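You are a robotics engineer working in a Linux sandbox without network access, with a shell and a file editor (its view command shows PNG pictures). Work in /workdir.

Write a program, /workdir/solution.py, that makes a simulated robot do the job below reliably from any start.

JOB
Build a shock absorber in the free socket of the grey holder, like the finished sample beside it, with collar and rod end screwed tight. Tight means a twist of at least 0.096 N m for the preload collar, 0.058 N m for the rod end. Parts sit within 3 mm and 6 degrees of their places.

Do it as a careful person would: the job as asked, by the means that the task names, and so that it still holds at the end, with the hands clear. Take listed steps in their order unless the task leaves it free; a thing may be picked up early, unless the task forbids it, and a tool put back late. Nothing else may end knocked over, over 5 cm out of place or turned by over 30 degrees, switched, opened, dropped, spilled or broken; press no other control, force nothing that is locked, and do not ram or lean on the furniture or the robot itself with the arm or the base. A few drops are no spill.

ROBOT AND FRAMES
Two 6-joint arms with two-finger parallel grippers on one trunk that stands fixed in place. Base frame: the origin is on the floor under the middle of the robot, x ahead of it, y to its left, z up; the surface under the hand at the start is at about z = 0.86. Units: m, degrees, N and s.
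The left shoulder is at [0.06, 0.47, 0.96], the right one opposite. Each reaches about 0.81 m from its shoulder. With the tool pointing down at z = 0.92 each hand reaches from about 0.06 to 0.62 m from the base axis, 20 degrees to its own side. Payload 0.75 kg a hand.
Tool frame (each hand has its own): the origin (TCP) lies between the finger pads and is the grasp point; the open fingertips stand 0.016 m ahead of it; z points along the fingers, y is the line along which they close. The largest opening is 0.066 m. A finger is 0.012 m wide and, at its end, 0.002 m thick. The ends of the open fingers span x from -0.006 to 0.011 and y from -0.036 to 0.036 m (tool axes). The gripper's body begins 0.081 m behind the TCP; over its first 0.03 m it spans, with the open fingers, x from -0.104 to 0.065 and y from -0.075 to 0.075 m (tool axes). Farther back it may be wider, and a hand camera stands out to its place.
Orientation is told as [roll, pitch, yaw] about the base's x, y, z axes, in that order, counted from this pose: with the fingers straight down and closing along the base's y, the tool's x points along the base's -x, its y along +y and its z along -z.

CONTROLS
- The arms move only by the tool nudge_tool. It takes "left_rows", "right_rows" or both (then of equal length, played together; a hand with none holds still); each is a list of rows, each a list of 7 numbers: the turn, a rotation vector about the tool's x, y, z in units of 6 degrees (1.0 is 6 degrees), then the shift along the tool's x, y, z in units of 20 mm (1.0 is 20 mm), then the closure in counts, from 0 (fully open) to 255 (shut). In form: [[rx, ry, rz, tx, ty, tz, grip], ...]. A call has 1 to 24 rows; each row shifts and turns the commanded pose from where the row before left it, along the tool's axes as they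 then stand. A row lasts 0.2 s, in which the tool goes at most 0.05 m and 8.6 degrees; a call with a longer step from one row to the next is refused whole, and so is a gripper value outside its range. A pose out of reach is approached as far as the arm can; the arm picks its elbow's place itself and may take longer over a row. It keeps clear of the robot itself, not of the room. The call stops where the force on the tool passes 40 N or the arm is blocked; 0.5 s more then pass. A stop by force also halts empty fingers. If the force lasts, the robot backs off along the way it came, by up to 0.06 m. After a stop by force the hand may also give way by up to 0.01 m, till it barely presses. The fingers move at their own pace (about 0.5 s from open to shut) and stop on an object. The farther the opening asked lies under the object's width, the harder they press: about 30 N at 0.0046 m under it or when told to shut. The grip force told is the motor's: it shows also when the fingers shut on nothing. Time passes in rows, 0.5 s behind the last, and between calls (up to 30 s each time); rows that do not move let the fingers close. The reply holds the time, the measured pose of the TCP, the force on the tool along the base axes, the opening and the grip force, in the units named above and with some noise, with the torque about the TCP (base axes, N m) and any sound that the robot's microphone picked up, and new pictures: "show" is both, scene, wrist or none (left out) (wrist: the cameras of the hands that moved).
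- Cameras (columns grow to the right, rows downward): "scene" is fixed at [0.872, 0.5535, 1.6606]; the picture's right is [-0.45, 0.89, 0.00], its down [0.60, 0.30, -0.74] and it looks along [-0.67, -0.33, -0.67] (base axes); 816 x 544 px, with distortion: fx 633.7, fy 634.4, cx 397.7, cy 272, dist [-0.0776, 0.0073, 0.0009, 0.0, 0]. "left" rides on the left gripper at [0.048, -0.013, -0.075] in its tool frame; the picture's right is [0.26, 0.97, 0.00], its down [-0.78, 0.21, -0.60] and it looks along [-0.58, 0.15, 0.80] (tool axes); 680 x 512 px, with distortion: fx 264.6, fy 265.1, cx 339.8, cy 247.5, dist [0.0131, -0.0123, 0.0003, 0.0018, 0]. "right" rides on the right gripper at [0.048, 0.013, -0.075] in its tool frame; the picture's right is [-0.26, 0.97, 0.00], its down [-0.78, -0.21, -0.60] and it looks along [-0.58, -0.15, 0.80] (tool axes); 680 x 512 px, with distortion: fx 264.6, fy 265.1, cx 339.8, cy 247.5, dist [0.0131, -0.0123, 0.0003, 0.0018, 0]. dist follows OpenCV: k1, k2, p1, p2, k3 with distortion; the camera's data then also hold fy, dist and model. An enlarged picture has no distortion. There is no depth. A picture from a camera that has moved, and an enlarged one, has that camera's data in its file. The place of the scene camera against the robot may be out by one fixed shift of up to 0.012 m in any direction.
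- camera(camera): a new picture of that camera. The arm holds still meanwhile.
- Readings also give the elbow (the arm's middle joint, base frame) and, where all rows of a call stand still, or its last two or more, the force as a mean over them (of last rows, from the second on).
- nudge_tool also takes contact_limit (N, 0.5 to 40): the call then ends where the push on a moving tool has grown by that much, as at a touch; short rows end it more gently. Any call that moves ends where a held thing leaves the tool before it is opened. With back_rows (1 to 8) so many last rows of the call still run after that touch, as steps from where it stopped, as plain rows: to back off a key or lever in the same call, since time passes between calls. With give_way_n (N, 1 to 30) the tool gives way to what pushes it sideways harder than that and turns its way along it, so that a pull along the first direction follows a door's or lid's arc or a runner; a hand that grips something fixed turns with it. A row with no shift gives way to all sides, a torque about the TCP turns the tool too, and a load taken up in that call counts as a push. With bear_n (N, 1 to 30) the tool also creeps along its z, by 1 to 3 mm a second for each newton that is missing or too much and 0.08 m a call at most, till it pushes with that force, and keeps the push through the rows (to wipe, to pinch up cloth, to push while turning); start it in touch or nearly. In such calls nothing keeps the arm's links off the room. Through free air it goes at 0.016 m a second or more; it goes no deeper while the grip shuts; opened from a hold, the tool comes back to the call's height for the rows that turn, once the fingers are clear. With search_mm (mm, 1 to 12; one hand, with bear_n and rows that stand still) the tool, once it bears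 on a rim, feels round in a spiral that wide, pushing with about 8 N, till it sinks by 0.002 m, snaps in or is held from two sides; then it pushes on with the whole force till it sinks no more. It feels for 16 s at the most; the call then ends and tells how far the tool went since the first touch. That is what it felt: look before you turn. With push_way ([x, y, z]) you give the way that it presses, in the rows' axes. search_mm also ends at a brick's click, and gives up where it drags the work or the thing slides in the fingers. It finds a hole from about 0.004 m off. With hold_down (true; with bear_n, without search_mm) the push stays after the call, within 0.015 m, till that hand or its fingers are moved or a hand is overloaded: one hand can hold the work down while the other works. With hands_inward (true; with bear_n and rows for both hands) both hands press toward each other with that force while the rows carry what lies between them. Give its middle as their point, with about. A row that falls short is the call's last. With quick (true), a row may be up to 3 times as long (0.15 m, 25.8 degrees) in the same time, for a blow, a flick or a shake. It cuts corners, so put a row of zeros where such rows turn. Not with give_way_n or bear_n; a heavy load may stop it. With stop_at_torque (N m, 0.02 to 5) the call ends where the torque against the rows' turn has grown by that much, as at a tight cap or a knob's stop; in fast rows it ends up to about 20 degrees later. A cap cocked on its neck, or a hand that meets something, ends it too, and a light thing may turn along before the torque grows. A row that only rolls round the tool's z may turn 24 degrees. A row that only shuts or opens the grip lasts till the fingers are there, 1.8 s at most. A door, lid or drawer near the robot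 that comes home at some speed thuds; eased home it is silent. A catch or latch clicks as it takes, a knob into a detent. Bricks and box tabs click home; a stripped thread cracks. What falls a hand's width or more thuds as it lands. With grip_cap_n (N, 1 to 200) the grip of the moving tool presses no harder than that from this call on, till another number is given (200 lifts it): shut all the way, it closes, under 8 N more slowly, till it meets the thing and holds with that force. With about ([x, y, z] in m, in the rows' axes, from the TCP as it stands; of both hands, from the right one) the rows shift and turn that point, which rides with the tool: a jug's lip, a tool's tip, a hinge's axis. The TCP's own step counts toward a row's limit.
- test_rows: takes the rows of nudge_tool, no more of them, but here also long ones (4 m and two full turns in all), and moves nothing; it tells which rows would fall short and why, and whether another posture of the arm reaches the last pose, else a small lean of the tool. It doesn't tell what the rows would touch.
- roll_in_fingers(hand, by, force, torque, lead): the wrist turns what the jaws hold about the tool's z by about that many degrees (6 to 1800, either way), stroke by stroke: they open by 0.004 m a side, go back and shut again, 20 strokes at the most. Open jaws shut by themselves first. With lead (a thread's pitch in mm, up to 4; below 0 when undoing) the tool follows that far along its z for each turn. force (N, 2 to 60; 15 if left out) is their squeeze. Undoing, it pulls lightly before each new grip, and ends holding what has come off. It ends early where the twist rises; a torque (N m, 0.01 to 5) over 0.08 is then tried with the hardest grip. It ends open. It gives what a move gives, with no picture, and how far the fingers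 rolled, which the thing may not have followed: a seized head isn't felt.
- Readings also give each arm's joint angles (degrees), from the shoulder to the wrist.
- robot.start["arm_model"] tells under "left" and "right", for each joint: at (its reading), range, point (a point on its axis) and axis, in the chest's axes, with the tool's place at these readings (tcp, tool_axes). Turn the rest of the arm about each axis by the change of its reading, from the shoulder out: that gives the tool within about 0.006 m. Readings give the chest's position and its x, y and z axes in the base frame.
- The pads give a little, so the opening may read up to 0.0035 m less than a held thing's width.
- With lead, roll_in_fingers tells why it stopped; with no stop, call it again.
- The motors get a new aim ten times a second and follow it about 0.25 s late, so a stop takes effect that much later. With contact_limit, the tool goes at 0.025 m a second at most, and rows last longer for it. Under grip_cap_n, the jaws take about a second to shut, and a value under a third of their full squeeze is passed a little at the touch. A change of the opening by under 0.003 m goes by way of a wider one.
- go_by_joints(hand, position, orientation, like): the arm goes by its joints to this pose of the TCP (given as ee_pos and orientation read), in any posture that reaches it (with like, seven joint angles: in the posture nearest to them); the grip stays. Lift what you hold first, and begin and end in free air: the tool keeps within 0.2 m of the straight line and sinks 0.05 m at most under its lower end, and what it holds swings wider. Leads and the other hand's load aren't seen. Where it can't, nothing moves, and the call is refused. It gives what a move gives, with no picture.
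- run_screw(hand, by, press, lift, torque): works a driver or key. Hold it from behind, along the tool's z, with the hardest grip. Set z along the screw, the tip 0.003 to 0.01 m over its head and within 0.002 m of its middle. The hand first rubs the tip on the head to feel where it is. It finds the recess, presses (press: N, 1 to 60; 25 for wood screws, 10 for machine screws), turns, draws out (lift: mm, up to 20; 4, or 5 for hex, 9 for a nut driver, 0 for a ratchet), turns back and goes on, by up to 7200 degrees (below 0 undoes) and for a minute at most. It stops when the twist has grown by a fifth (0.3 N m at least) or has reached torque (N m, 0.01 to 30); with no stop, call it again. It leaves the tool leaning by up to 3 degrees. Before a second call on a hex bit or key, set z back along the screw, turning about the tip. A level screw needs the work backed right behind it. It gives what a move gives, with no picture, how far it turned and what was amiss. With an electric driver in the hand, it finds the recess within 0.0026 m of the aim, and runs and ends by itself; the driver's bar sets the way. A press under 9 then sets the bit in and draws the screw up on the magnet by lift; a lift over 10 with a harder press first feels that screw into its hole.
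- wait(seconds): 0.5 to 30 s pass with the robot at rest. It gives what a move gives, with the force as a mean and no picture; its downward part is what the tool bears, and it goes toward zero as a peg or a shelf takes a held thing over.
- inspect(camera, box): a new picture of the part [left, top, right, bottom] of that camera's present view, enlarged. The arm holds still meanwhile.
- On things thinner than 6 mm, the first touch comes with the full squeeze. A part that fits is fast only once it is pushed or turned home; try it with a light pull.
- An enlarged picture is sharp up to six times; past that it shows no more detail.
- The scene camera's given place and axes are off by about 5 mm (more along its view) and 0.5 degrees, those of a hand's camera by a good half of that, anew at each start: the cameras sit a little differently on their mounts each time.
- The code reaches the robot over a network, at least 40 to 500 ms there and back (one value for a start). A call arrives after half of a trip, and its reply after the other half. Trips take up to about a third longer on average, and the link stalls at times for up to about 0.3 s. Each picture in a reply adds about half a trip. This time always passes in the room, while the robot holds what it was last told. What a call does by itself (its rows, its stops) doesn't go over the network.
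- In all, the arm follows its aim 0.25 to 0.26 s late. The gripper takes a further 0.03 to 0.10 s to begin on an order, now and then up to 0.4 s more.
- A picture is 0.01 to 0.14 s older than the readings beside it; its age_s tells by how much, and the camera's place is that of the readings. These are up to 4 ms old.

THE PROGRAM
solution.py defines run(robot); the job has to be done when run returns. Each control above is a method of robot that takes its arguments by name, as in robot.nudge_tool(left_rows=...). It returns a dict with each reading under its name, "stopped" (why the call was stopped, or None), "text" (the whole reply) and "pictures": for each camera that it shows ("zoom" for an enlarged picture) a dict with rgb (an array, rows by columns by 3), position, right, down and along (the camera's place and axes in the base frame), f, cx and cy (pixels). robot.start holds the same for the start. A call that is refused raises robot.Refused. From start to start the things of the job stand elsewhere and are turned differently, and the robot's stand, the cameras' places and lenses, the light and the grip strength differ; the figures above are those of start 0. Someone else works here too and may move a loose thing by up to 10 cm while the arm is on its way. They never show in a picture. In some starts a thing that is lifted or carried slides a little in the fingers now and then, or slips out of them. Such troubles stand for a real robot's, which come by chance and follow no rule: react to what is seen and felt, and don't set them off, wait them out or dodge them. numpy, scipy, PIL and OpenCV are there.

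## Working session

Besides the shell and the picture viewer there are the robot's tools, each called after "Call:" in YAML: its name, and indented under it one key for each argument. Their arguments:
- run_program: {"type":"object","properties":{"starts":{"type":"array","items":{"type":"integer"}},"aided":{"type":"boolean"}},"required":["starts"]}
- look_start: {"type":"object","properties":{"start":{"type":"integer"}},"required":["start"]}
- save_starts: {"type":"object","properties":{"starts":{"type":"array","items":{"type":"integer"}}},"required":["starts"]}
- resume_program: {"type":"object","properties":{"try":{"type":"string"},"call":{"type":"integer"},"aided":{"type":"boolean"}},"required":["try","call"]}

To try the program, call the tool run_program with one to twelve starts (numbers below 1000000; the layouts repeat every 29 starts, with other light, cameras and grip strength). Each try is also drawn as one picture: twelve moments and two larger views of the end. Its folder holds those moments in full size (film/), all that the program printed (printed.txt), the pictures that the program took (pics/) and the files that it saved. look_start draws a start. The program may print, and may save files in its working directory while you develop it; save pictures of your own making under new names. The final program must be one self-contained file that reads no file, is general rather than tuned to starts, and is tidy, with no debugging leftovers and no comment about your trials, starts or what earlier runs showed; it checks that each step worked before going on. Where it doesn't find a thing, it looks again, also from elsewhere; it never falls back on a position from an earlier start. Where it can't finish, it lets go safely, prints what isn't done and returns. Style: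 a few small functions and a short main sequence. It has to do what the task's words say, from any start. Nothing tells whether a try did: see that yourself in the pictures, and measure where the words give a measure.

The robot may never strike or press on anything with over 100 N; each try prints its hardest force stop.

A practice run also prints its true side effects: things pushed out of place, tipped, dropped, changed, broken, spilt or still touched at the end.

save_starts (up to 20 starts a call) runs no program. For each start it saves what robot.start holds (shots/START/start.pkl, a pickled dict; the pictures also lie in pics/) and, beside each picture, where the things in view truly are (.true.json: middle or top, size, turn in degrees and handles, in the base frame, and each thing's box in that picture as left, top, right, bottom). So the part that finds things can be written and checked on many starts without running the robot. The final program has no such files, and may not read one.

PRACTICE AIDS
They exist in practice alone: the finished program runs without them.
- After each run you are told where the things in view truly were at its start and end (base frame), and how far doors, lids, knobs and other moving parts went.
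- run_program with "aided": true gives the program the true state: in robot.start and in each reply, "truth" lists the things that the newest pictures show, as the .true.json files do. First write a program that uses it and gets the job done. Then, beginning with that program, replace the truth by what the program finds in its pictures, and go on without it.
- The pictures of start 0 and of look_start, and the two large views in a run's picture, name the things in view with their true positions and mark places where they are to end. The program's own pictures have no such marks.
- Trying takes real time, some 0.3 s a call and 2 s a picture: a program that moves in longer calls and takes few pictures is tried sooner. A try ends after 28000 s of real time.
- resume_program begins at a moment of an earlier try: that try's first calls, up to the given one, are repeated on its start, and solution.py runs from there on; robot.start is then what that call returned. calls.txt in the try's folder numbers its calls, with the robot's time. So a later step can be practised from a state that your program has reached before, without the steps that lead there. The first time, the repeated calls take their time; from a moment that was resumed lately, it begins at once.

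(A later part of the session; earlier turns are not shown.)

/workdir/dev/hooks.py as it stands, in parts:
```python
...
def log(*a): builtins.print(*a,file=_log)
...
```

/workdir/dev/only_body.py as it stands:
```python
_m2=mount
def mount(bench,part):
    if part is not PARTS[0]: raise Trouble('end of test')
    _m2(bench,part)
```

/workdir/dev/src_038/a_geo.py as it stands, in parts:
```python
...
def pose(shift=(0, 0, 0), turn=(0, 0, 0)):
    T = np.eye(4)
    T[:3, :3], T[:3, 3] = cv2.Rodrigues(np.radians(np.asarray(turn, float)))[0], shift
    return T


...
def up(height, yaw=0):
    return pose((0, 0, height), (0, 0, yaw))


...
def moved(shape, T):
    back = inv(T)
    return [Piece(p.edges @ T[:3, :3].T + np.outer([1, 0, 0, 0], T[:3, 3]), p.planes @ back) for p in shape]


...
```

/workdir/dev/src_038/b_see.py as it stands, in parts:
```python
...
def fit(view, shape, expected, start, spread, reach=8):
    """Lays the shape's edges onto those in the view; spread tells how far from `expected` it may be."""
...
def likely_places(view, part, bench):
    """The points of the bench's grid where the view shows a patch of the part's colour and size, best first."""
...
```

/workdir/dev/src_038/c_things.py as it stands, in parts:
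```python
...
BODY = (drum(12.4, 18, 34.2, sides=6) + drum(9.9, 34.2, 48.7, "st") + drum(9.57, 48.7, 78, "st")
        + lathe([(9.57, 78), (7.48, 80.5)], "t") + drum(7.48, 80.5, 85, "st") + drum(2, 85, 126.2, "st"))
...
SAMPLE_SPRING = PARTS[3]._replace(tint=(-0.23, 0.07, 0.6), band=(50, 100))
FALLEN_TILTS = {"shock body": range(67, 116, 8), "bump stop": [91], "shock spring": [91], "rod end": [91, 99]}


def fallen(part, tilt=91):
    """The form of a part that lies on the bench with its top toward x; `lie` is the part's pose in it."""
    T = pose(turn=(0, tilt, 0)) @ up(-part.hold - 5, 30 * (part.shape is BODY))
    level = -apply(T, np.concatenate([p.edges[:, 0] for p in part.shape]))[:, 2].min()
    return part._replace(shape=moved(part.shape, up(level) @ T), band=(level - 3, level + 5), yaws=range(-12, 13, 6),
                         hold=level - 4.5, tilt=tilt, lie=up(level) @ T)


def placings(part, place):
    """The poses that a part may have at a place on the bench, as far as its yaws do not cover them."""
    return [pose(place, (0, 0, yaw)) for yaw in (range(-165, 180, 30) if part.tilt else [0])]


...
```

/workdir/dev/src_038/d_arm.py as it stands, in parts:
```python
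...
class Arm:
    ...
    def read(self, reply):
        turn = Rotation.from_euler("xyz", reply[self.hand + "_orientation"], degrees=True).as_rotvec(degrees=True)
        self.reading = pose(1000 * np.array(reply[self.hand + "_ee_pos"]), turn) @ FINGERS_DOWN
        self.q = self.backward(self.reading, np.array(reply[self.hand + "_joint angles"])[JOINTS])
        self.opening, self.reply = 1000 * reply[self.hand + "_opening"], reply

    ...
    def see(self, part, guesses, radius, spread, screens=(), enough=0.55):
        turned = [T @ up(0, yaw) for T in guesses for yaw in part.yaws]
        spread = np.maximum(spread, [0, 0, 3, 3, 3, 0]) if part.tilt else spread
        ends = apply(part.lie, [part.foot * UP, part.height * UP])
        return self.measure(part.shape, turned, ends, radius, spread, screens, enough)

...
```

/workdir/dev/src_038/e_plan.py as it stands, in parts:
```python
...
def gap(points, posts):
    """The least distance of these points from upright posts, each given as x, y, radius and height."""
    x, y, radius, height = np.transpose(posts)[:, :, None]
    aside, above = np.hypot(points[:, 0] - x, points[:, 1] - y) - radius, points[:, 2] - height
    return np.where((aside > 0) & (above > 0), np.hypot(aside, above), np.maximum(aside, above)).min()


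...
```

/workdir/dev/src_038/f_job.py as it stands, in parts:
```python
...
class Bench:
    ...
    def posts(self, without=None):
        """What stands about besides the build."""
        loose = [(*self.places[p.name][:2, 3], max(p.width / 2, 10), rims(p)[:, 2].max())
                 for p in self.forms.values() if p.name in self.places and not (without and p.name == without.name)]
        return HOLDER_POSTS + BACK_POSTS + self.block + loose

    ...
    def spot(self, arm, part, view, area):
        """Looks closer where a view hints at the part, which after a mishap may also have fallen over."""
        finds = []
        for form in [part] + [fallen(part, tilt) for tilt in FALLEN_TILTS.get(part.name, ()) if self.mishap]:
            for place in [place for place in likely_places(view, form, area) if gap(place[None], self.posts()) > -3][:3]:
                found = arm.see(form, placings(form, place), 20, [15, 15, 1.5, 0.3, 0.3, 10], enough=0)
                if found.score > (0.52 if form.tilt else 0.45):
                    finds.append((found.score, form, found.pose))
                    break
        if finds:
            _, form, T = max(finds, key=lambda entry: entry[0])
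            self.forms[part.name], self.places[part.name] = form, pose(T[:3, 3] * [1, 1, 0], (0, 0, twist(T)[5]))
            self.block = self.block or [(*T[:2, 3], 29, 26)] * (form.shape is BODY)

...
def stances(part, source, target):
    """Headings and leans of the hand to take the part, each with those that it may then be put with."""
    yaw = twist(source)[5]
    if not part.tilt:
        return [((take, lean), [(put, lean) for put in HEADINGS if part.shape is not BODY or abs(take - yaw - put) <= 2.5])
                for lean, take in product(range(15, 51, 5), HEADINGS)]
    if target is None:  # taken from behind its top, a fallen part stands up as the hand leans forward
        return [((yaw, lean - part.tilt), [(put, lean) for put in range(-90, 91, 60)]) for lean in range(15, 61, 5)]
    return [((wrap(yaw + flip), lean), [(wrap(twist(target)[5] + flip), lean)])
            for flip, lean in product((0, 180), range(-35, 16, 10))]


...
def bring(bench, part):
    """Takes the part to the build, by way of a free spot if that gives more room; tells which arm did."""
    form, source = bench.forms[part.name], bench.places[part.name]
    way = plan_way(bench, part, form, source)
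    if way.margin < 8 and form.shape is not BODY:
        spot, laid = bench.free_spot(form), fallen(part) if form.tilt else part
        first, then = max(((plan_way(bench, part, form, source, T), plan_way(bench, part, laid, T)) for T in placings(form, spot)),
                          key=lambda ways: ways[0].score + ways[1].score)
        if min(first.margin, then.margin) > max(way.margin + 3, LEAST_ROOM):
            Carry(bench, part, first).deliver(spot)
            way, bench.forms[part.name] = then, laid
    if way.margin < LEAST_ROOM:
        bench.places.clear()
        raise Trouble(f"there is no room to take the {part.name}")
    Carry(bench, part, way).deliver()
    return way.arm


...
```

View /workdir/view/a.png

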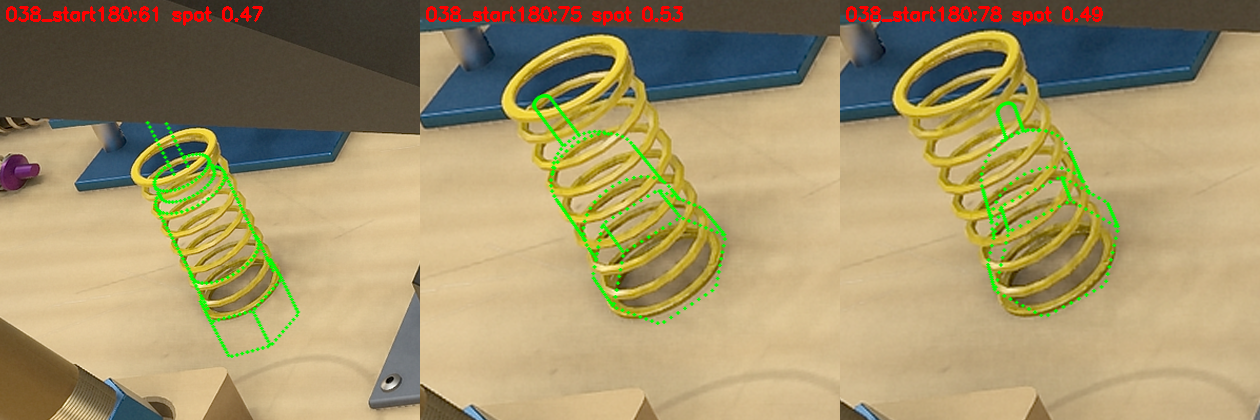

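```bash
cd /workdir; python3 - <<'E'
import glob,re,collections,numpy as np
S=collections.defaultdict(list)
for f in glob.glob('/workdir/runs/03[0-8]_*/log.txt'):
    for l in open(f):
        m=re.match(r'\s+fit(\d+) (spot|survey) (\S+) (\S+) off \[([^\]]*)\] at \[([^\]]*)\]',l)
        if m and float(m[4])>0.45:
            o=np.array(m[5].split(),float); a=np.array(m[6].split(),float)
            S[m[3].split('@')[0]].append((round(np.hypot(*o[:2])),float(m[4]),f.split('/')[-2][:3]+'_'+f.split('/')[-2][9:]+':'+m[1],m[3].split('@')[-1] if '@' in m[3] else ''))
for k,v in S.items():
    v.sort(); print(k,len(v),'median shift',v[len(v)//2][0]); print('   ',v[-14:] if k.isupper() else v)
E
grep -h "truly\|shock body" runs/038_start180/printed.txt | head; ls runs/038_start180 | grep -v "^fit\|^wide" | head -20
```

```text
BODY 30 median shift 12
    [(12, 0.73, '030_149:042', ''), (12, 0.73, '034_163:043', ''), (12, 0.74, '036_177:043', ''), (12, 0.76, '038_183:042', ''), (12, 0.78, '036_180:042', ''), (12, 0.78, '038_182:042', ''), (13, 0.67, '030_169:042', ''), (13, 0.73, '030_163:043', ''), (13, 0.73, '030_171:045', ''), (14, 0.7, '036_178:042', ''), (14, 0.76, '038_177:043', ''), (14, 0.77, '030_165:042', ''), (15, 0.71, '038_178:042', ''), (32, 0.47, '038_180:061', '')]
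COLLAR 63 median shift 3
    [(6, 0.8, '030_172:044', ''), (7, 0.59, '036_174:241', ''), (7, 0.6, '036_174:195', ''), (7, 0.78, '036_178:125', ''), (7, 0.79, '036_178:179', ''), (7, 0.79, '036_178:235', ''), (7, 0.8, '036_178:264', ''), (7, 0.81, '036_178:152', ''), (7, 0.82, '036_178:207', ''), (7, 0.83, '036_178:097', ''), (7, 0.83, '038_178:043', ''), (7, 0.84, '036_178:306', ''), (7, 0.85, '036_178:043', ''), (9, 0.68, '030_149:043', '')]
STOP 67 median shift 1
    [(2, 0.8, '038_178:044', ''), (2, 0.81, '036_176:133', ''), (2, 0.83, '036_179:118', ''), (2, 0.84, '030_169:093', ''), (2, 0.84, '036_181:102', ''), (3, 0.51, '030_173:045', ''), (3, 0.81, '035_163:093', ''), (3, 0.88, '036_177:158', ''), (4, 0.61, '036_174:173', ''), (4, 0.61, '036_174:196', ''), (4, 0.63, '036_174:242', ''), (4, 0.64, '036_174:104', ''), (5, 0.62, '036_174:150', ''), (5, 0.62, '036_174:219', '')]
SPRING 62 median shift 10
    [(12, 0.67, '036_178:210', ''), (12, 0.69, '036_178:045', ''), (12, 0.71, '036_178:128', ''), (12, 0.72, '030_164:046', ''), (12, 0.81, '038_184:046', ''), (13, 0.7, '030_166:062', ''), (13, 0.71, '038_178:045', ''), (13, 0.75, '036_174:106', ''), (13, 0.75, '036_174:152', ''), (13, 0.75, '038_174:044', ''), (13, 0.77, '036_179:048', ''), (14, 0.73, '038_185:045', ''), (15, 0.65, '030_170:045', ''), (16, 0.65, '030_166:045', '')]
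CUP 81 median shift 2
    [(4, 0.7, '030_165:046', ''), (4, 0.71, '036_176:053', ''), (5, 0.6, '036_174:247', ''), (5, 0.62, '036_174:155', ''), (5, 0.63, '036_174:178', ''), (5, 0.65, '030_170:046', ''), (5, 0.65, '036_181:146', ''), (5, 0.7, '038_180:055', ''), (5, 0.81, '036_180:051', ''), (5, 1.0, '036_180:596', ''), (6, 0.64, '036_174:201', ''), (6, 0.68, '036_180:170', ''), (6, 0.7, '036_180:103', ''), (6, 0.7, '036_180:232', '')]
ROD_END 75 median shift 3
    [(5, 0.66, '036_180:130', ''), (5, 0.67, '038_182:107', ''), (5, 0.72, '036_179:369', ''), (5, 0.73, '030_163:050', ''), (5, 0.73, '030_169:047', ''), (5, 0.74, '036_179:360', ''), (5, 0.75, '036_179:351', ''), (5, 0.78, '036_179:124', ''), (5, 0.78, '036_179:326', ''), (6, 0.68, '030_172:048', ''), (6, 0.77, '036_176:376', ''), (7, 0.76, '036_180:197', ''), (9, 0.69, '030_167:047', ''), (18, 0.61, '036_174:204', '')]
body 87 median shift 16
    [(1, 0.48, '038_178:068', '99'), (2, 0.46, '036_178:121', '91'), (2, 0.5, '036_178:176', '91'), (2, 0.51, '038_184:160', '99'), (2, 0.53, '036_178:302', '91'), (3, 0.53, '038_185:068', '99'), (4, 0.52, '036_178:093', '91'), (4, 0.54, '038_184:120', '99'), (5, 0.47, '036_178:149', '91'), (6, 0.59, '036_178:234', '105'), (6, 0.62, '036_178:231', '91'), (7, 0.57, '036_174:062', '91'), (7, 0.85, '038_177:074', '115'), (8, 0.66, '036_175:063', '91'), (9, 0.56, '036_178:096', '105'), (9, 0.64, '038_178:063', '83'), (9, 0.66, '038_178:065', '91'), (9, 0.77, '036_177:102', '105'), (10, 0.48, '036_179:198', '91'), (10, 0.5, '036_177:062', '105'), (11, 0.46, '036_177:075', '91'), (11, 0.48, '036_177:061', '91'), (11, 0.51, '035_163:079', '80'), (11, 0.71, '038_183:069', '107'), (11, 0.76, '036_177:128', '105'), (11, 0.77, '035_163:080', '91'), (12, 0.76, '035_163:111', '91'), (13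, 0.47, '036_174:169', '80'), (13, 0.74, '038_185:064', '83'), (13, 0.75, '038_183:071', '115'), (13, 0.75, '038_185:065', '91'), (13, 0.83, '038_177:071', '107'), (14, 0.48, '036_177:175', '80'), (14, 0.62, '036_174:216', '91'), (14, 0.64, '036_174:170', '91'), (14, 0.65, '036_174:100', '80'), (14, 0.65, '036_174:147', '91'), (14, 0.67, '036_174:193', '91'), (14, 0.69, '036_176:065', '91'), (14, 0.72, '036_174:101', '91'), (15, 0.48, '036_174:192', '80'), (15, 0.49, '036_177:176', '91'), (16, 0.48, '036_177:177', '105'), (16, 0.5, '038_184:066', '91'), (16, 0.55, '036_174:148', '105'), (16, 0.62, '036_174:194', '105'), (16, 0.64, '036_174:217', '105'), (16, 0.64, '036_174:239', '91'), (17, 0.65, '036_174:171', '105'), (17, 0.67, '036_174:240', '105'), (19, 0.58, '035_163:082', '105'), (19, 0.7, '036_174:102', '105'), (21, 0.46, '038_182:066', '99'), (21, 0.51, '036_180:347', '70'), (22, 0.53, '038_174:342', '83'), (23, 0.47, '036_176:061', '70'), (24, 0.47, '038_174:158', '83'), (24, 0.55, '038_184:325', '115'), (25, 0.53, '038_182:097', '107'), (29, 0.47, '038_184:249', '115'), (29, 0.51, '038_182:070', '107'), (30, 0.48, '036_178:151', '105'), (30, 0.49, '038_180:078', '107'), (30, 0.54, '038_174:353', '115'), (31, 0.46, '038_184:323', '107'), (31, 0.47, '036_178:178', '105'), (32, 0.47, '038_184:069', '99'), (32, 0.49, '036_180:120', '105'), (32, 0.5, '036_178:079', '105'), (32, 0.5, '038_184:159', '99'), (32, 0.55, '038_182:067', '99'), (33, 0.46, '038_178:070', '107'), (33, 0.51, '036_180:085', '105'), (33, 0.52, '038_178:074', '115'), (34, 0.52, '036_178:288', '105'), (34, 0.52, '038_182:093', '99'), (35, 0.47, '036_178:206', '105'), (35, 0.53, '038_180:075', '99'), (37, 0.46, '036_179:098', '105'), (38, 0.47, '036_180:152', '105'), (38, 0.51, '038_182:090', '91'),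 (40, 0.49, '038_182:064', '91'), (40, 0.5, '038_184:196', '91'), (41, 0.47, '038_184:090', '91'), (41, 0.5, '036_180:068', '105'), (42, 0.46, '038_183:067', '99'), (42, 0.47, '038_182:059', '75')]
stop 33 median shift 4
    [(2, 0.66, '036_177:131', '90'), (3, 0.54, '035_163:094', '90'), (3, 0.58, '036_181:103', '90'), (3, 0.64, '036_177:081', '90'), (3, 0.64, '036_180:123', '90'), (3, 0.64, '036_180:571', '90'), (3, 0.65, '036_180:088', '90'), (3, 0.65, '036_180:191', '90'), (3, 0.66, '036_175:142', '90'), (3, 0.66, '036_177:105', '90'), (3, 0.66, '036_177:159', '90'), (3, 0.67, '038_184:169', '91'), (3, 0.68, '036_178:209', '90'), (4, 0.49, '038_182:103', '91'), (4, 0.53, '036_181:117', '90'), (4, 0.65, '036_180:374', '90'), (4, 0.66, '036_178:308', '90'), (4, 0.66, '036_180:155', '90'), (4, 0.7, '036_175:147', '90'), (4, 0.7, '038_184:129', '91'), (4, 0.71, '036_176:134', '90'), (5, 0.46, '036_174:151', '90'), (5, 0.49, '036_174:174', '90'), (5, 0.49, '036_174:220', '90'), (5, 0.5, '036_174:197', '90'), (5, 0.5, '036_174:243', '90'), (5, 0.51, '036_174:105', '90'), (5, 0.66, '036_178:099', '90'), (5, 0.66, '036_178:127', '90'), (5, 0.66, '036_178:154', '90'), (5, 0.66, '036_178:266', '90'), (5, 0.67, '036_178:181', '90'), (5, 0.68, '036_178:237', '90')]
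end 16 median shift 23
    [(3, 0.73, '036_174:112', '96'), (11, 0.51, '036_174:228', '96'), (11, 0.53, '036_174:159', '96'), (11, 0.56, '036_174:205', '96'), (11, 0.58, '036_174:251', '96'), (11, 0.63, '036_174:182', '96'), (21, 0.51, '036_176:362', '96'), (22, 0.52, '038_184:139', '99'), (23, 0.5, '038_184:179', '99'), (24, 0.6, '038_184:137', '91'), (26, 0.59, '036_175:199', '96'), (26, 0.73, '038_184:177', '91'), (26, 0.82, '036_176:378', '96'), (32, 0.66, '036_176:371', '96'), (33, 0.56, '036_179:337', '96'), (40, 0.49, '036_179:329', '96')]
spring 6 median shift 9
    [(3, 0.48, '038_184:172', '91'), (8, 0.5, '036_180:194', '90'), (8, 0.56, '035_163:085', '90'), (9, 0.48, '036_180:573', '90'), (10, 0.49, '036_180:375', '90'), (11, 0.62, '036_179:283', '90')]
before_body.pkl
calls.txt
film
film.png
log.txt
pics
printed.txt
solution.py
```

```bash
cd /workdir; python3 - <<'E'
import re
def sub(f,a,b,n=1):
    s=open(f).read(); assert s.count(a)==n,(f,a,s.count(a)); open(f,'w').write(s.replace(a,b))
sub('src/c_things.py','FALLEN_TILTS = {"shock body": range(67, 116, 8),','FALLEN_TILTS = {"shock body": [8, 16, *range(67, 116, 8)],')
sub('src/c_things.py','''    """The form of a part that lies on the bench with its top toward x; `lie` is the part's pose in it."""
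''','''    """The form of a part that has tipped with its top toward x; `lie` is the pose that the fingers take it in."""
    if tilt < LYING:  # caught by its block
        T = up(part.hold) @ pose(turn=(0, tilt, 0)) @ up(-part.hold)
        return part._replace(shape=moved(part.shape, T), yaws=range(-12, 13, 6), tilt=tilt)
''')
sub('src/c_things.py','''

def fallen(''','''LYING = 45


def fallen(''')
sub('src/f_job.py','''    if not part.tilt:
        return [((take''','''    if part.tilt < LYING:
        return [((take''')
sub('src/f_job.py','if way.margin < 8 and form.shape is not BODY:','if way.margin < 8 and (part.shape is not BODY or form.tilt > LYING):')
sub('src/f_job.py','''        finds = []
        for form in [part] + [fallen(part, tilt) for tilt in FALLEN_TILTS.get(part.name, ()) if self.mishap]:
            for place in [place for place in likely_places(view, form, area) if gap(place[None], self.posts()) > -3][:3]:
                found = arm.see(form, placings(form, place), 20, [15, 15, 1.5, 0.3, 0.3, 10], enough=0)
                if found.score > (0.52 if form.tilt else 0.45):
''','''        finds, taken = [], [post for post in self.posts() if part.shape is not BODY or post not in self.block]
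        for form in [part] + [fallen(part, tilt) for tilt in FALLEN_TILTS.get(part.name, ()) if self.mishap]:
            for place in [place for place in likely_places(view, form, area) if gap(place[None], taken) > -3][:3]:
                found = arm.see(form, placings(form, place), 20, [15, 15, 1.5, 0.3, 0.3, 10], enough=0)
                if found.score > (0.52 if form.tilt else 0.45) and norm(found.pose[:2, 3] - place[:2]) < 21:
''')
E
sed -n '/^FALLEN/,/^def placings/p' src/c_things.py; python3 dev/mk.py dev/hooks.py && timeout 550 python3 dev/mock.py 3 | tail -5; python3 dev/mk.py dev/hooks.py dev/dropper.py dev/only_body.py
```

```text
FALLEN_TILTS = {"shock body": [8, 16, *range(67, 116, 8)], "bump stop": [91], "shock spring": [91], "rod end": [91, 99]}
LYING = 45


def fallen(part, tilt=91):
    """The form of a part that has tipped with its top toward x; `lie` is the pose that the fingers take it in."""
    if tilt < LYING:  # caught by its block
        T = up(part.hold) @ pose(turn=(0, tilt, 0)) @ up(-part.hold)
        return part._replace(shape=moved(part.shape, T), yaws=range(-12, 13, 6), tilt=tilt)
    T = pose(turn=(0, tilt, 0)) @ up(-part.hold - 5, 30 * (part.shape is BODY))
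    level = -apply(T, np.concatenate([p.edges[:, 0] for p in part.shape]))[:, 2].min()
    return part._replace(shape=moved(part.shape, up(level) @ T), band=(level - 3, level + 5), yaws=range(-12, 13, 6),
                         hold=level - 4.5, tilt=tilt, lie=up(level) @ T)


def placings(part, place):
1341 lines
The shock absorber is built, with collar and rod end tight.
calls 456 robot time 548 cpu 21
1360 lines
```

Call:
run_program:
  starts: [174,177,178,180,182,183,184,185]

```text
start 174: the program ran to its end; ended at 174 s after 129 calls; force stops 0; side effects: none; picture: runs/039_start174/film.png
truly, at the start (base frame, m): shock body middle [0.375, 0.008, 0.925], turned -90.0 degrees; bump stop middle [0.415, 0.032, 0.866], turned -5.0 degrees; shock spring middle [0.309, 0.085, 0.892], turned 94.0 degrees; spring cup middle [0.462, 0.003, 0.867], turned -152.0 degrees; preload collar middle [0.334, -0.187, 0.865], turned -110.0 degrees; rod end middle [0.32, -0.126, 0.873], turned 133.0 degrees; finished shock absorber middle [0.425, -0.152, 0.936], turned -90.0 degrees; oil bottle cap middle [0.518, -0.168, 0.954], turned -65.0 degrees; oil bottle cap middle [0.535, -0.232, 0.954], turned -112.0 degrees; shock oil bottle middle [0.518, -0.168, 0.909], turned -65.0 degrees; shock oil bottle middle [0.535, -0.232, 0.909], turned -112.0 degrees; pinion gear middle [0.497, -0.111, 0.865], turned -40.0 degrees; pinion gear middle [0.513, -0.072, 0.865], turned -90.0 degrees; pinion gear middle [0.536, -0.122, 0.865], turned 10.0 degrees; felt dauber middle [0.502, -0.353, 0.895], turned -90.0 degrees; shock absorber middle [0.518, 0.163, 0.867], turned 0.0 degrees
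truly, at the end (base frame, m): shock body middle [0.425, -0.08, 0.927], turned 90.0 degrees; bump stop middle [0.415, 0.032, 0.866], turned -5.0 degrees; shock spring middle [0.309, 0.085, 0.892], turned 94.0 degrees; spring cup middle [0.462, 0.003, 0.867], turned -152.0 degrees; preload collar middle [0.334, -0.187, 0.865], turned -110.0 degrees; rod end middle [0.32, -0.126, 0.873], turned 133.0 degrees; body clip middle [0.308, 0.454, 0.964], turned -43.0 degrees; body clip middle [0.305, 0.45, 0.947], turned -43.0 degrees; left rear wheel middle [0.295, 0.501, 0.91], turned to -0.0 degrees (shut 0.0, open 360.0); car battery middle [0.433, 0.522, 0.902], turned -43.0 degrees; run-in motor switch middle [0.49, 0.318, 0.935], slid to 0.0 (shut 0.0, open 0.008); battery lead middle [0.494, 0.454, 0.918]; car lead middle [0.45, 0.602, 0.937]; battery lead middle [0.503, 0.465, 0.916]; car lead middle [0.46, 0.603, 0.936]; run-in motor middle [0.477, 0.336, 0.897], turned -43.0 degrees
truly, parts that move: left rear wheel turns from 0 (shut) to 360 (open) degrees: -0 at the start, -0 to -0 on the way, -0 at the end; run-in motor switch slides from 0 (shut) to 8 (open) mm: 0 at the start, 0 to 0 on the way, 0 at the end; speed dial turns from 0 (shut) to 180 (open) degrees: 0 at the start, 0 to 0 on the way, 0 at the end; right rear wheel turns from 0 (shut) to 360 (open) degrees: -0 at the start, -0 to -0 on the way, -0 at the end; motor spindle turns from 0 (shut) to 360 (open) degrees: 0.1 at the start, 0.1 to 0.1 on the way, 0.1 at the end
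trouble: test drop
Not done: preload collar, bump stop, shock spring, spring cup, rod end; end of test.

start 177: the program ran to its end; ended at 153 s after 124 calls; force stops 0; side effects: none; picture: runs/039_start177/film.png
truly, at the start (base frame, m): shock body middle [0.375, 0.058, 0.925], turned -90.0 degrees; bump stop middle [0.282, 0.091, 0.866], turned 32.0 degrees; shock spring middle [0.341, -0.283, 0.892], turned 33.0 degrees; spring cup middle [0.313, -0.042, 0.867], turned -136.0 degrees; preload collar middle [0.334, -0.148, 0.865], turned 13.0 degrees; rod end middle [0.343, -0.199, 0.873], turned -94.0 degrees; finished shock absorber middle [0.425, -0.102, 0.936], turned -90.0 degrees; felt dauber middle [0.502, -0.303, 0.895], turned -90.0 degrees; oil bottle cap middle [0.535, -0.182, 0.954], turned -112.0 degrees; tin of tyre dressing middle [0.52, -0.35, 0.864], turned -90.0 degrees; oil bottle cap middle [0.518, -0.118, 0.954], turned -65.0 degrees; pinion gear middle [0.513, -0.022, 0.865], turned -90.0 degrees; shock stand middle [0.53, 0.11, 0.877], turned -90.0 degrees; pinion gear middle [0.497, -0.061, 0.865], turned -40.0 degrees; shock oil bottle middle [0.535, -0.182, 0.909], turned -112.0 degrees; spare wheel middle [0.545, -0.415, 0.873], turned -90.0 degrees
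truly, at the end (base frame, m): shock body middle [0.425, -0.03, 0.927], turned -90.0 degrees; bump stop middle [0.282, 0.091, 0.866], turned 32.0 degrees; shock spring middle [0.341, -0.283, 0.892], turned 33.0 degrees; spring cup middle [0.313, -0.042, 0.867], turned -136.0 degrees; preload collar middle [0.334, -0.148, 0.865], turned 13.0 degrees; rod end middle [0.343, -0.199, 0.873], turned -94.0 degrees; body clip middle [0.305, 0.5, 0.947], turned -43.0 degrees; body clip middle [0.362, 0.457, 0.958], turned -43.0 degrees; body clip middle [0.358, 0.455, 0.946], turned -43.0 degrees; left rear wheel middle [0.295, 0.551, 0.91], turned to -0.0 degrees (shut 0.0, open 360.0); right rear wheel middle [0.405, 0.45, 0.91], turned to -0.0 degrees (shut 0.0, open 360.0); spur gear middle [0.411, 0.512, 0.925], turned to -0.0 degrees (shut 0.0, open 360.0); run-in motor switch middle [0.49, 0.368, 0.935], slid to 0.0 (shut 0.0, open 0.008); run-in motor middle [0.477, 0.386, 0.897], turned -43.0 degrees; car battery middle [0.433, 0.572, 0.902], turned -43.0 degrees; battery connector middle [0.546, 0.503, 0.924], turned -74.0 degrees
truly, parts that move: left rear wheel turns from 0 (shut) to 360 (open) degrees: -0 at the start, -0 to -0 on the way, -0 at the end; right rear wheel turns from 0 (shut) to 360 (open) degrees: -0 at the start, -0 to -0 on the way, -0 at the end; spur gear turns from 0 (shut) to 360 (open) degrees: -0 at the start, -0 to -0 on the way, -0 at the end; run-in motor switch slides from 0 (shut) to 8 (open) mm: 0 at the start, 0 to 0 on the way, 0 at the end; speed dial turns from 0 (shut) to 180 (open) degrees: 0 at the start, 0 to 0 on the way, 0 at the end
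trouble: test drop
Not done: preload collar, bump stop, shock spring, spring cup, rod end; end of test.

start 178: the program ran to its end; ended at 151 s after 124 calls; force stops 0; side effects: none; picture: runs/039_start178/film.png
truly, at the start (base frame, m): shock body middle [0.425, 0.108, 0.925], turned -90.0 degrees; bump stop middle [0.362, 0.131, 0.866], turned 22.0 degrees; shock spring middle [0.391, -0.009, 0.892], turned -102.0 degrees; spring cup middle [0.424, -0.233, 0.867], turned -93.0 degrees; preload collar middle [0.433, -0.126, 0.865], turned 115.0 degrees; rod end middle [0.466, -0.248, 0.873], turned -176.0 degrees; finished shock absorber middle [0.475, -0.052, 0.936], turned -90.0 degrees; oil bottle cap middle [0.568, -0.068, 0.954], turned -65.0 degrees; oil bottle cap middle [0.585, -0.132, 0.954], turned -112.0 degrees; shock oil bottle middle [0.568, -0.068, 0.909], turned -65.0 degrees; pinion gear middle [0.547, -0.011, 0.865], turned -40.0 degrees; pinion gear middle [0.563, 0.028, 0.865], turned -90.0 degrees; shock oil bottle middle [0.585, -0.132, 0.909], turned -112.0 degrees; shock stand middle [0.58, 0.16, 0.877], turned -90.0 degrees; felt dauber middle [0.552, -0.253, 0.895], turned -90.0 degrees; shock absorber middle [0.568, 0.263, 0.867], turned 0.0 degrees
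truly, at the end (base frame, m): shock body middle [0.475, 0.02, 0.927], turned -90.0 degrees; bump stop middle [0.362, 0.131, 0.866], turned 22.0 degrees; shock spring middle [0.391, -0.009, 0.892], turned -102.0 degrees; spring cup middle [0.424, -0.233, 0.867], turned -93.0 degrees; preload collar middle [0.433, -0.126, 0.865], turned 115.0 degrees; rod end middle [0.466, -0.248, 0.873], turned -176.0 degrees; body clip middle [0.358, 0.554, 0.964], turned -43.0 degrees; body clip middle [0.355, 0.55, 0.947], turned -43.0 degrees; left rear wheel middle [0.345, 0.601, 0.91], turned to -0.0 degrees (shut 0.0, open 360.0); run-in motor middle [0.527, 0.436, 0.897], turned -43.0 degrees; car battery middle [0.483, 0.622, 0.902], turned -43.0 degrees; battery lead middle [0.544, 0.554, 0.918]; battery lead middle [0.553, 0.565, 0.916]; battery connector middle [0.596, 0.553, 0.924], turned -74.0 degrees; felt dauber middle [0.552, -0.253, 0.895], turned -90.0 degrees; tin of tyre dressing middle [0.57, -0.3, 0.864], turned -90.0 degrees
truly, parts that move: left rear wheel turns from 0 (shut) to 360 (open) degrees: -0 at the start, -0 to -0 on the way, -0 at the end; run-in motor switch slides from 0 (shut) to 8 (open) mm: 0 at the start, 0 to 0 on the way, 0 at the end; speed dial turns from 0 (shut) to 180 (open) degrees: 0 at the start, 0 to 0 on the way, 0 at the end
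trouble: test drop
Not done: preload collar, bump stop, shock spring, spring cup, rod end; end of test.

start 180: the program ran to its end; ended at 154 s after 125 calls; force stops 0; side effects: none; picture: runs/039_start180/film.png
truly, at the start (base frame, m): shock body middle [0.375, 0.108, 0.925], turned -90.0 degrees; bump stop middle [0.383, -0.179, 0.866], turned 176.0 degrees; shock spring middle [0.45, 0.116, 0.892], turned -90.0 degrees; spring cup middle [0.25, 0.172, 0.867], turned -119.0 degrees; preload collar middle [0.322, -0.025, 0.865], turned -17.0 degrees; rod end middle [0.376, -0.12, 0.873], turned -174.0 degrees; finished shock absorber middle [0.425, -0.052, 0.936], turned -90.0 degrees; oil bottle cap middle [0.518, -0.068, 0.954], turned -65.0 degrees; oil bottle cap middle [0.535, -0.132, 0.954], turned -112.0 degrees; shock oil bottle middle [0.518, -0.068, 0.909], turned -65.0 degrees; pinion gear middle [0.497, -0.011, 0.865], turned -40.0 degrees; shock oil bottle middle [0.535, -0.132, 0.909], turned -112.0 degrees; pinion gear middle [0.513, 0.028, 0.865], turned -90.0 degrees; pinion gear middle [0.536, -0.022, 0.865], turned 10.0 degrees; shock stand middle [0.53, 0.16, 0.877], turned -90.0 degrees; shock absorber middle [0.518, 0.263, 0.867], turned 0.0 degrees
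truly, at the end (base frame, m): shock body middle [0.425, 0.02, 0.927], turned -90.0 degrees; bump stop middle [0.383, -0.179, 0.866], turned 176.0 degrees; shock spring middle [0.45, 0.116, 0.892], turned -90.0 degrees; spring cup middle [0.25, 0.172, 0.867], turned -119.0 degrees; preload collar middle [0.322, -0.025, 0.865], turned -17.0 degrees; rod end middle [0.376, -0.12, 0.873], turned -174.0 degrees; body clip middle [0.308, 0.554, 0.964], turned -43.0 degrees; body clip middle [0.362, 0.507, 0.958], turned -43.0 degrees; body clip middle [0.358, 0.505, 0.946], turned -43.0 degrees; body clip middle [0.305, 0.55, 0.947], turned -43.0 degrees; right rear wheel middle [0.405, 0.5, 0.91], turned to -0.0 degrees (shut 0.0, open 360.0); left rear wheel middle [0.295, 0.601, 0.91], turned to -0.0 degrees (shut 0.0, open 360.0); spur gear middle [0.411, 0.562, 0.925], turned to -0.0 degrees (shut 0.0, open 360.0); run-in motor middle [0.477, 0.436, 0.897], turned -43.0 degrees; car battery middle [0.433, 0.622, 0.902], turned -43.0 degrees; battery connector middle [0.546, 0.553, 0.924], turned -74.0 degrees
truly, parts that move: right rear wheel turns from 0 (shut) to 360 (open) degrees: -0 at the start, -0 to -0 on the way, -0 at the end; left rear wheel turns from 0 (shut) to 360 (open) degrees: -0 at the start, -0 to -0 on the way, -0 at the end; spur gear turns from 0 (shut) to 360 (open) degrees: -0 at the start, -0 to -0 on the way, -0 at the end; motor spindle turns from 0 (shut) to 360 (open) degrees: 0.1 at the start, 0.1 to 0.1 on the way, 0.1 at the end; run-in motor switch slides from 0 (shut) to 8 (open) mm: 0 at the start, 0 to 0 on the way, 0 at the end; speed dial turns from 0 (shut) to 180 (open) degrees: 0 at the start, 0 to 0 on the way, 0 at the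 end
trouble: test drop
Not done: preload collar, bump stop, shock spring, spring cup, rod end; end of test.

start 182: the program ran to its end; ended at 249 s after 192 calls; force stops 0; side effects: none; picture: runs/039_start182/film.png
truly, at the start (base frame, m): shock body middle [0.375, 0.108, 0.925], turned -90.0 degrees; bump stop middle [0.328, -0.062, 0.866], turned 51.0 degrees; shock spring middle [0.365, 0.178, 0.892], turned 76.0 degrees; spring cup middle [0.451, 0.13, 0.867], turned 34.0 degrees; preload collar middle [0.261, -0.003, 0.865], turned 89.0 degrees; rod end middle [0.364, -0.156, 0.873], turned -132.0 degrees; finished shock absorber middle [0.425, -0.052, 0.936], turned -90.0 degrees; oil bottle cap middle [0.518, -0.068, 0.954], turned -65.0 degrees; oil bottle cap middle [0.535, -0.132, 0.954], turned -112.0 degrees; shock oil bottle middle [0.518, -0.068, 0.909], turned -65.0 degrees; pinion gear middle [0.497, -0.011, 0.865], turned -40.0 degrees; shock oil bottle middle [0.535, -0.132, 0.909], turned -112.0 degrees; pinion gear middle [0.513, 0.028, 0.865], turned -90.0 degrees; pinion gear middle [0.536, -0.022, 0.865], turned 10.0 degrees; felt dauber middle [0.502, -0.253, 0.895], turned -90.0 degrees; speed dial middle [0.51, 0.399, 0.938], turned to 0.0 degrees (shut 0.0, open 180.0)
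truly, at the end (base frame, m): shock body middle [0.425, 0.02, 0.927], turned -151.0 degrees; bump stop middle [0.328, -0.062, 0.866], turned 51.0 degrees; shock spring middle [0.399, 0.181, 0.873], turned 65.0 degrees; spring cup middle [0.451, 0.13, 0.867], turned 34.0 degrees; preload collar middle [0.261, -0.003, 0.865], turned 89.0 degrees; rod end middle [0.364, -0.156, 0.873], turned -132.0 degrees; body clip middle [0.308, 0.554, 0.964], turned -43.0 degrees; body clip middle [0.363, 0.507, 0.958], turned -43.0 degrees; body clip middle [0.358, 0.505, 0.946], turned -43.0 degrees; body clip middle [0.305, 0.55, 0.947], turned -43.0 degrees; right rear wheel middle [0.405, 0.499, 0.91], turned to -0.0 degrees (shut 0.0, open 360.0); motor spindle middle [0.42, 0.486, 0.91], turned to 0.1 degrees (shut 0.0, open 360.0); left rear wheel middle [0.295, 0.601, 0.91], turned to -0.0 degrees (shut 0.0, open 360.0); run-in motor switch middle [0.49, 0.418, 0.935], slid to 0.0 (shut 0.0, open 0.008); speed dial middle [0.51, 0.399, 0.938], turned to 0.0 degrees (shut 0.0, open 180.0); run-in motor middle [0.477, 0.436, 0.897], turned -43.0 degrees
truly, parts that move: speed dial turns from 0 (shut) to 180 (open) degrees: 0 at the start, 0 to 0 on the way, 0 at the end; right rear wheel turns from 0 (shut) to 360 (open) degrees: -0 at the start, -0 to -0 on the way, -0 at the end; motor spindle turns from 0 (shut) to 360 (open) degrees: 0.1 at the start, 0.1 to 0.1 on the way, 0.1 at the end; left rear wheel turns from 0 (shut) to 360 (open) degrees: -0 at the start, -0 to -0 on the way, -0 at the end; run-in motor switch slides from 0 (shut) to 8 (open) mm: 0 at the start, 0 to 0 on the way, 0 at the end
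trouble: test drop
Not done: preload collar, bump stop, shock spring, spring cup, rod end; end of test.

start 183: the program ran to its end; ended at 162 s after 97 calls; force stops 0; side effects: none; picture: runs/039_start183/film.png
truly, at the start (base frame, m): shock body middle [0.375, 0.058, 0.925], turned -90.0 degrees; bump stop middle [0.349, -0.055, 0.866], turned -53.0 degrees; shock spring middle [0.453, 0.073, 0.892], turned 53.0 degrees; spring cup middle [0.403, 0.146, 0.867], turned 174.0 degrees; preload collar middle [0.308, -0.008, 0.865], turned -47.0 degrees; rod end middle [0.399, -0.165, 0.873], turned 160.0 degrees; finished shock absorber middle [0.425, -0.102, 0.936], turned -90.0 degrees; oil bottle cap middle [0.518, -0.118, 0.954], turned -65.0 degrees; oil bottle cap middle [0.535, -0.182, 0.954], turned -112.0 degrees; shock oil bottle middle [0.518, -0.118, 0.909], turned -65.0 degrees; pinion gear middle [0.497, -0.061, 0.865], turned -40.0 degrees; shock oil bottle middle [0.535, -0.182, 0.909], turned -112.0 degrees; shock stand middle [0.53, 0.11, 0.877], turned -90.0 degrees; shock absorber middle [0.518, 0.213, 0.867], turned 0.0 degrees; pinion gear middle [0.513, -0.022, 0.865], turned -90.0 degrees; pinion gear middle [0.536, -0.072, 0.865], turned 10.0 degrees
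truly, at the end (base frame, m): shock body middle [0.425, -0.03, 0.927], turned -90.0 degrees; bump stop middle [0.349, -0.055, 0.866], turned -53.0 degrees; shock spring middle [0.453, 0.073, 0.892], turned 53.0 degrees; spring cup middle [0.403, 0.146, 0.867], turned 174.0 degrees; preload collar middle [0.308, -0.008, 0.865], turned -47.0 degrees; rod end middle [0.399, -0.165, 0.873], turned 160.0 degrees; body clip middle [0.308, 0.504, 0.964], turned -43.0 degrees; body clip middle [0.305, 0.5, 0.947], turned -43.0 degrees; body clip middle [0.362, 0.457, 0.958], turned -43.0 degrees; body clip middle [0.358, 0.455, 0.946], turned -43.0 degrees; left rear wheel middle [0.295, 0.551, 0.91], turned to -0.0 degrees (shut 0.0, open 360.0); right rear wheel middle [0.405, 0.45, 0.91], turned to -0.0 degrees (shut 0.0, open 360.0); spur gear middle [0.411, 0.512, 0.925], turned to -0.0 degrees (shut 0.0, open 360.0); run-in motor switch middle [0.49, 0.368, 0.935], slid to 0.0 (shut 0.0, open 0.008); speed dial middle [0.51, 0.349, 0.938], turned to 0.0 degrees (shut 0.0, open 180.0); run-in motor middle [0.477, 0.386, 0.897], turned -43.0 degrees
truly, parts that move: left rear wheel turns from 0 (shut) to 360 (open) degrees: -0 at the start, -0 to -0 on the way, -0 at the end; right rear wheel turns from 0 (shut) to 360 (open) degrees: -0 at the start, -0 to -0 on the way, -0 at the end; spur gear turns from 0 (shut) to 360 (open) degrees: -0 at the start, -0 to -0 on the way, -0 at the end; run-in motor switch slides from 0 (shut) to 8 (open) mm: 0 at the start, 0 to 0 on the way, 0 at the end; speed dial turns from 0 (shut) to 180 (open) degrees: 0 at the start, 0 to 0 on the way, 0 at the end; motor spindle turns from 0 (shut) to 360 (open) degrees: 0.1 at the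 start, 0.1 to 0.1 on the way, 0.1 at the end
trouble: test drop
Not done: preload collar, bump stop, shock spring, spring cup, rod end; end of test.

start 184: the program ran to its end; ended at 144 s after 122 calls; force stops 0; side effects: none; picture: runs/039_start184/film.png
truly, at the start (base frame, m): shock body middle [0.425, 0.008, 0.925], turned -90.0 degrees; bump stop middle [0.398, -0.043, 0.866], turned 148.0 degrees; shock spring middle [0.484, -0.325, 0.892], turned -117.0 degrees; spring cup middle [0.366, 0.104, 0.867], turned 155.0 degrees; preload collar middle [0.382, -0.106, 0.865], turned 26.0 degrees; rod end middle [0.474, -0.252, 0.873], turned 45.0 degrees; finished shock absorber middle [0.475, -0.152, 0.936], turned -90.0 degrees; oil bottle cap middle [0.585, -0.232, 0.954], turned -112.0 degrees; felt dauber middle [0.552, -0.353, 0.895], turned -90.0 degrees; oil bottle cap middle [0.568, -0.168, 0.954], turned -65.0 degrees; shock oil bottle middle [0.585, -0.232, 0.909], turned -112.0 degrees; tin of tyre dressing middle [0.57, -0.4, 0.864], turned -90.0 degrees; shock oil bottle middle [0.568, -0.168, 0.909], turned -65.0 degrees; block of solder cups middle [0.618, -0.292, 0.872], turned -76.0 degrees; spare wheel middle [0.595, -0.465, 0.873], turned -90.0 degrees; pinion gear middle [0.547, -0.111, 0.865], turned -40.0 degrees
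truly, at the end (base frame, m): shock body middle [0.475, -0.08, 0.927], turned -90.0 degrees; bump stop middle [0.398, -0.043, 0.866], turned 148.0 degrees; shock spring middle [0.484, -0.325, 0.892], turned -117.0 degrees; spring cup middle [0.366, 0.104, 0.867], turned 155.0 degrees; preload collar middle [0.382, -0.106, 0.865], turned 26.0 degrees; rod end middle [0.474, -0.252, 0.873], turned 45.0 degrees; body clip middle [0.355, 0.45, 0.947], turned -43.0 degrees; left rear wheel middle [0.345, 0.501, 0.91], turned to -0.0 degrees (shut 0.0, open 360.0); right rear wheel middle [0.455, 0.399, 0.91], turned to -0.0 degrees (shut 0.0, open 360.0); car battery middle [0.483, 0.522, 0.902], turned -43.0 degrees; run-in motor switch middle [0.54, 0.318, 0.935], slid to 0.0 (shut 0.0, open 0.008); battery lead middle [0.544, 0.454, 0.918]; battery lead middle [0.553, 0.465, 0.916]; run-in motor middle [0.527, 0.336, 0.897], turned -43.0 degrees; model car middle [0.5, 0.563, 0.95], turned -43.0 degrees; felt dauber middle [0.552, -0.353, 0.895], turned -90.0 degrees
truly, parts that move: left rear wheel turns from 0 (shut) to 360 (open) degrees: -0 at the start, -0 to -0 on the way, -0 at the end; right rear wheel turns from 0 (shut) to 360 (open) degrees: -0 at the start, -0 to -0 on the way, -0 at the end; run-in motor switch slides from 0 (shut) to 8 (open) mm: 0 at the start, 0 to 0 on the way, 0 at the end; motor spindle turns from 0 (shut) to 360 (open) degrees: 0.1 at the start, 0.1 to 0.1 on the way, 0.1 at the end; speed dial turns from 0 (shut) to 180 (open) degrees: 0 at the start, 0 to 0 on the way, 0 at the end; spur gear turns from 0 (shut) to 360 (open) degrees: -0 at the start, -0 to -0 on the way, -0 at the end
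trouble: test drop
Not done: preload collar, bump stop, shock spring, spring cup, rod end; end of test.

start 185: the program ran to its end; ended at 162 s after 106 calls; force stops 0; side effects: none; picture: runs/039_start185/film.png
truly, at the start (base frame, m): shock body middle [0.425, 0.058, 0.925], turned -90.0 degrees; bump stop middle [0.388, 0.005, 0.866], turned 59.0 degrees; shock spring middle [0.405, -0.062, 0.892], turned -91.0 degrees; spring cup middle [0.488, 0.093, 0.867], turned -112.0 degrees; preload collar middle [0.304, -0.134, 0.865], turned -9.0 degrees; rod end middle [0.364, -0.031, 0.873], turned 175.0 degrees; finished shock absorber middle [0.475, -0.102, 0.936], turned -90.0 degrees; oil bottle cap middle [0.568, -0.118, 0.954], turned -65.0 degrees; oil bottle cap middle [0.585, -0.182, 0.954], turned -112.0 degrees; shock oil bottle middle [0.568, -0.118, 0.909], turned -65.0 degrees; shock oil bottle middle [0.585, -0.182, 0.909], turned -112.0 degrees; felt dauber middle [0.552, -0.303, 0.895], turned -90.0 degrees; pinion gear middle [0.547, -0.061, 0.865], turned -40.0 degrees; pinion gear middle [0.563, -0.022, 0.865], turned -90.0 degrees; pinion gear middle [0.586, -0.072, 0.865], turned 10.0 degrees; shock stand middle [0.58, 0.11, 0.877], turned -90.0 degrees
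truly, at the end (base frame, m): shock body middle [0.475, -0.03, 0.927], turned -90.0 degrees; bump stop middle [0.388, 0.005, 0.866], turned 59.0 degrees; shock spring middle [0.405, -0.062, 0.892], turned -91.0 degrees; spring cup middle [0.488, 0.093, 0.867], turned -112.0 degrees; preload collar middle [0.304, -0.134, 0.865], turned -9.0 degrees; rod end middle [0.364, -0.031, 0.873], turned 175.0 degrees; body clip middle [0.358, 0.504, 0.964], turned -43.0 degrees; body clip middle [0.355, 0.5, 0.947], turned -43.0 degrees; left rear wheel middle [0.345, 0.551, 0.91], turned to -0.0 degrees (shut 0.0, open 360.0); right rear wheel middle [0.455, 0.45, 0.91], turned to -0.0 degrees (shut 0.0, open 360.0); motor spindle middle [0.47, 0.436, 0.91], turned to 0.1 degrees (shut 0.0, open 360.0); run-in motor switch middle [0.54, 0.368, 0.935], slid to 0.0 (shut 0.0, open 0.008); car battery middle [0.483, 0.572, 0.902], turned -43.0 degrees; run-in motor middle [0.527, 0.386, 0.897], turned -43.0 degrees; speed dial middle [0.56, 0.349, 0.938], turned to 0.0 degrees (shut 0.0, open 180.0); battery lead middle [0.544, 0.504, 0.918]
truly, parts that move: left rear wheel turns from 0 (shut) to 360 (open) degrees: -0 at the start, -0 to -0 on the way, -0 at the end; right rear wheel turns from 0 (shut) to 360 (open) degrees: -0 at the start, -0 to -0 on the way, -0 at the end; motor spindle turns from 0 (shut) to 360 (open) degrees: 0.1 at the start, 0.1 to 0.1 on the way, 0.1 at the end; run-in motor switch slides from 0 (shut) to 8 (open) mm: 0 at the start, 0 to 0 on the way, 0 at the end; speed dial turns from 0 (shut) to 180 (open) degrees: 0 at the start, 0 to 0 on the way, 0 at the end
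trouble: test drop
Not done: preload collar, bump stop, shock spring, spring cup, rod end; end of test.
```

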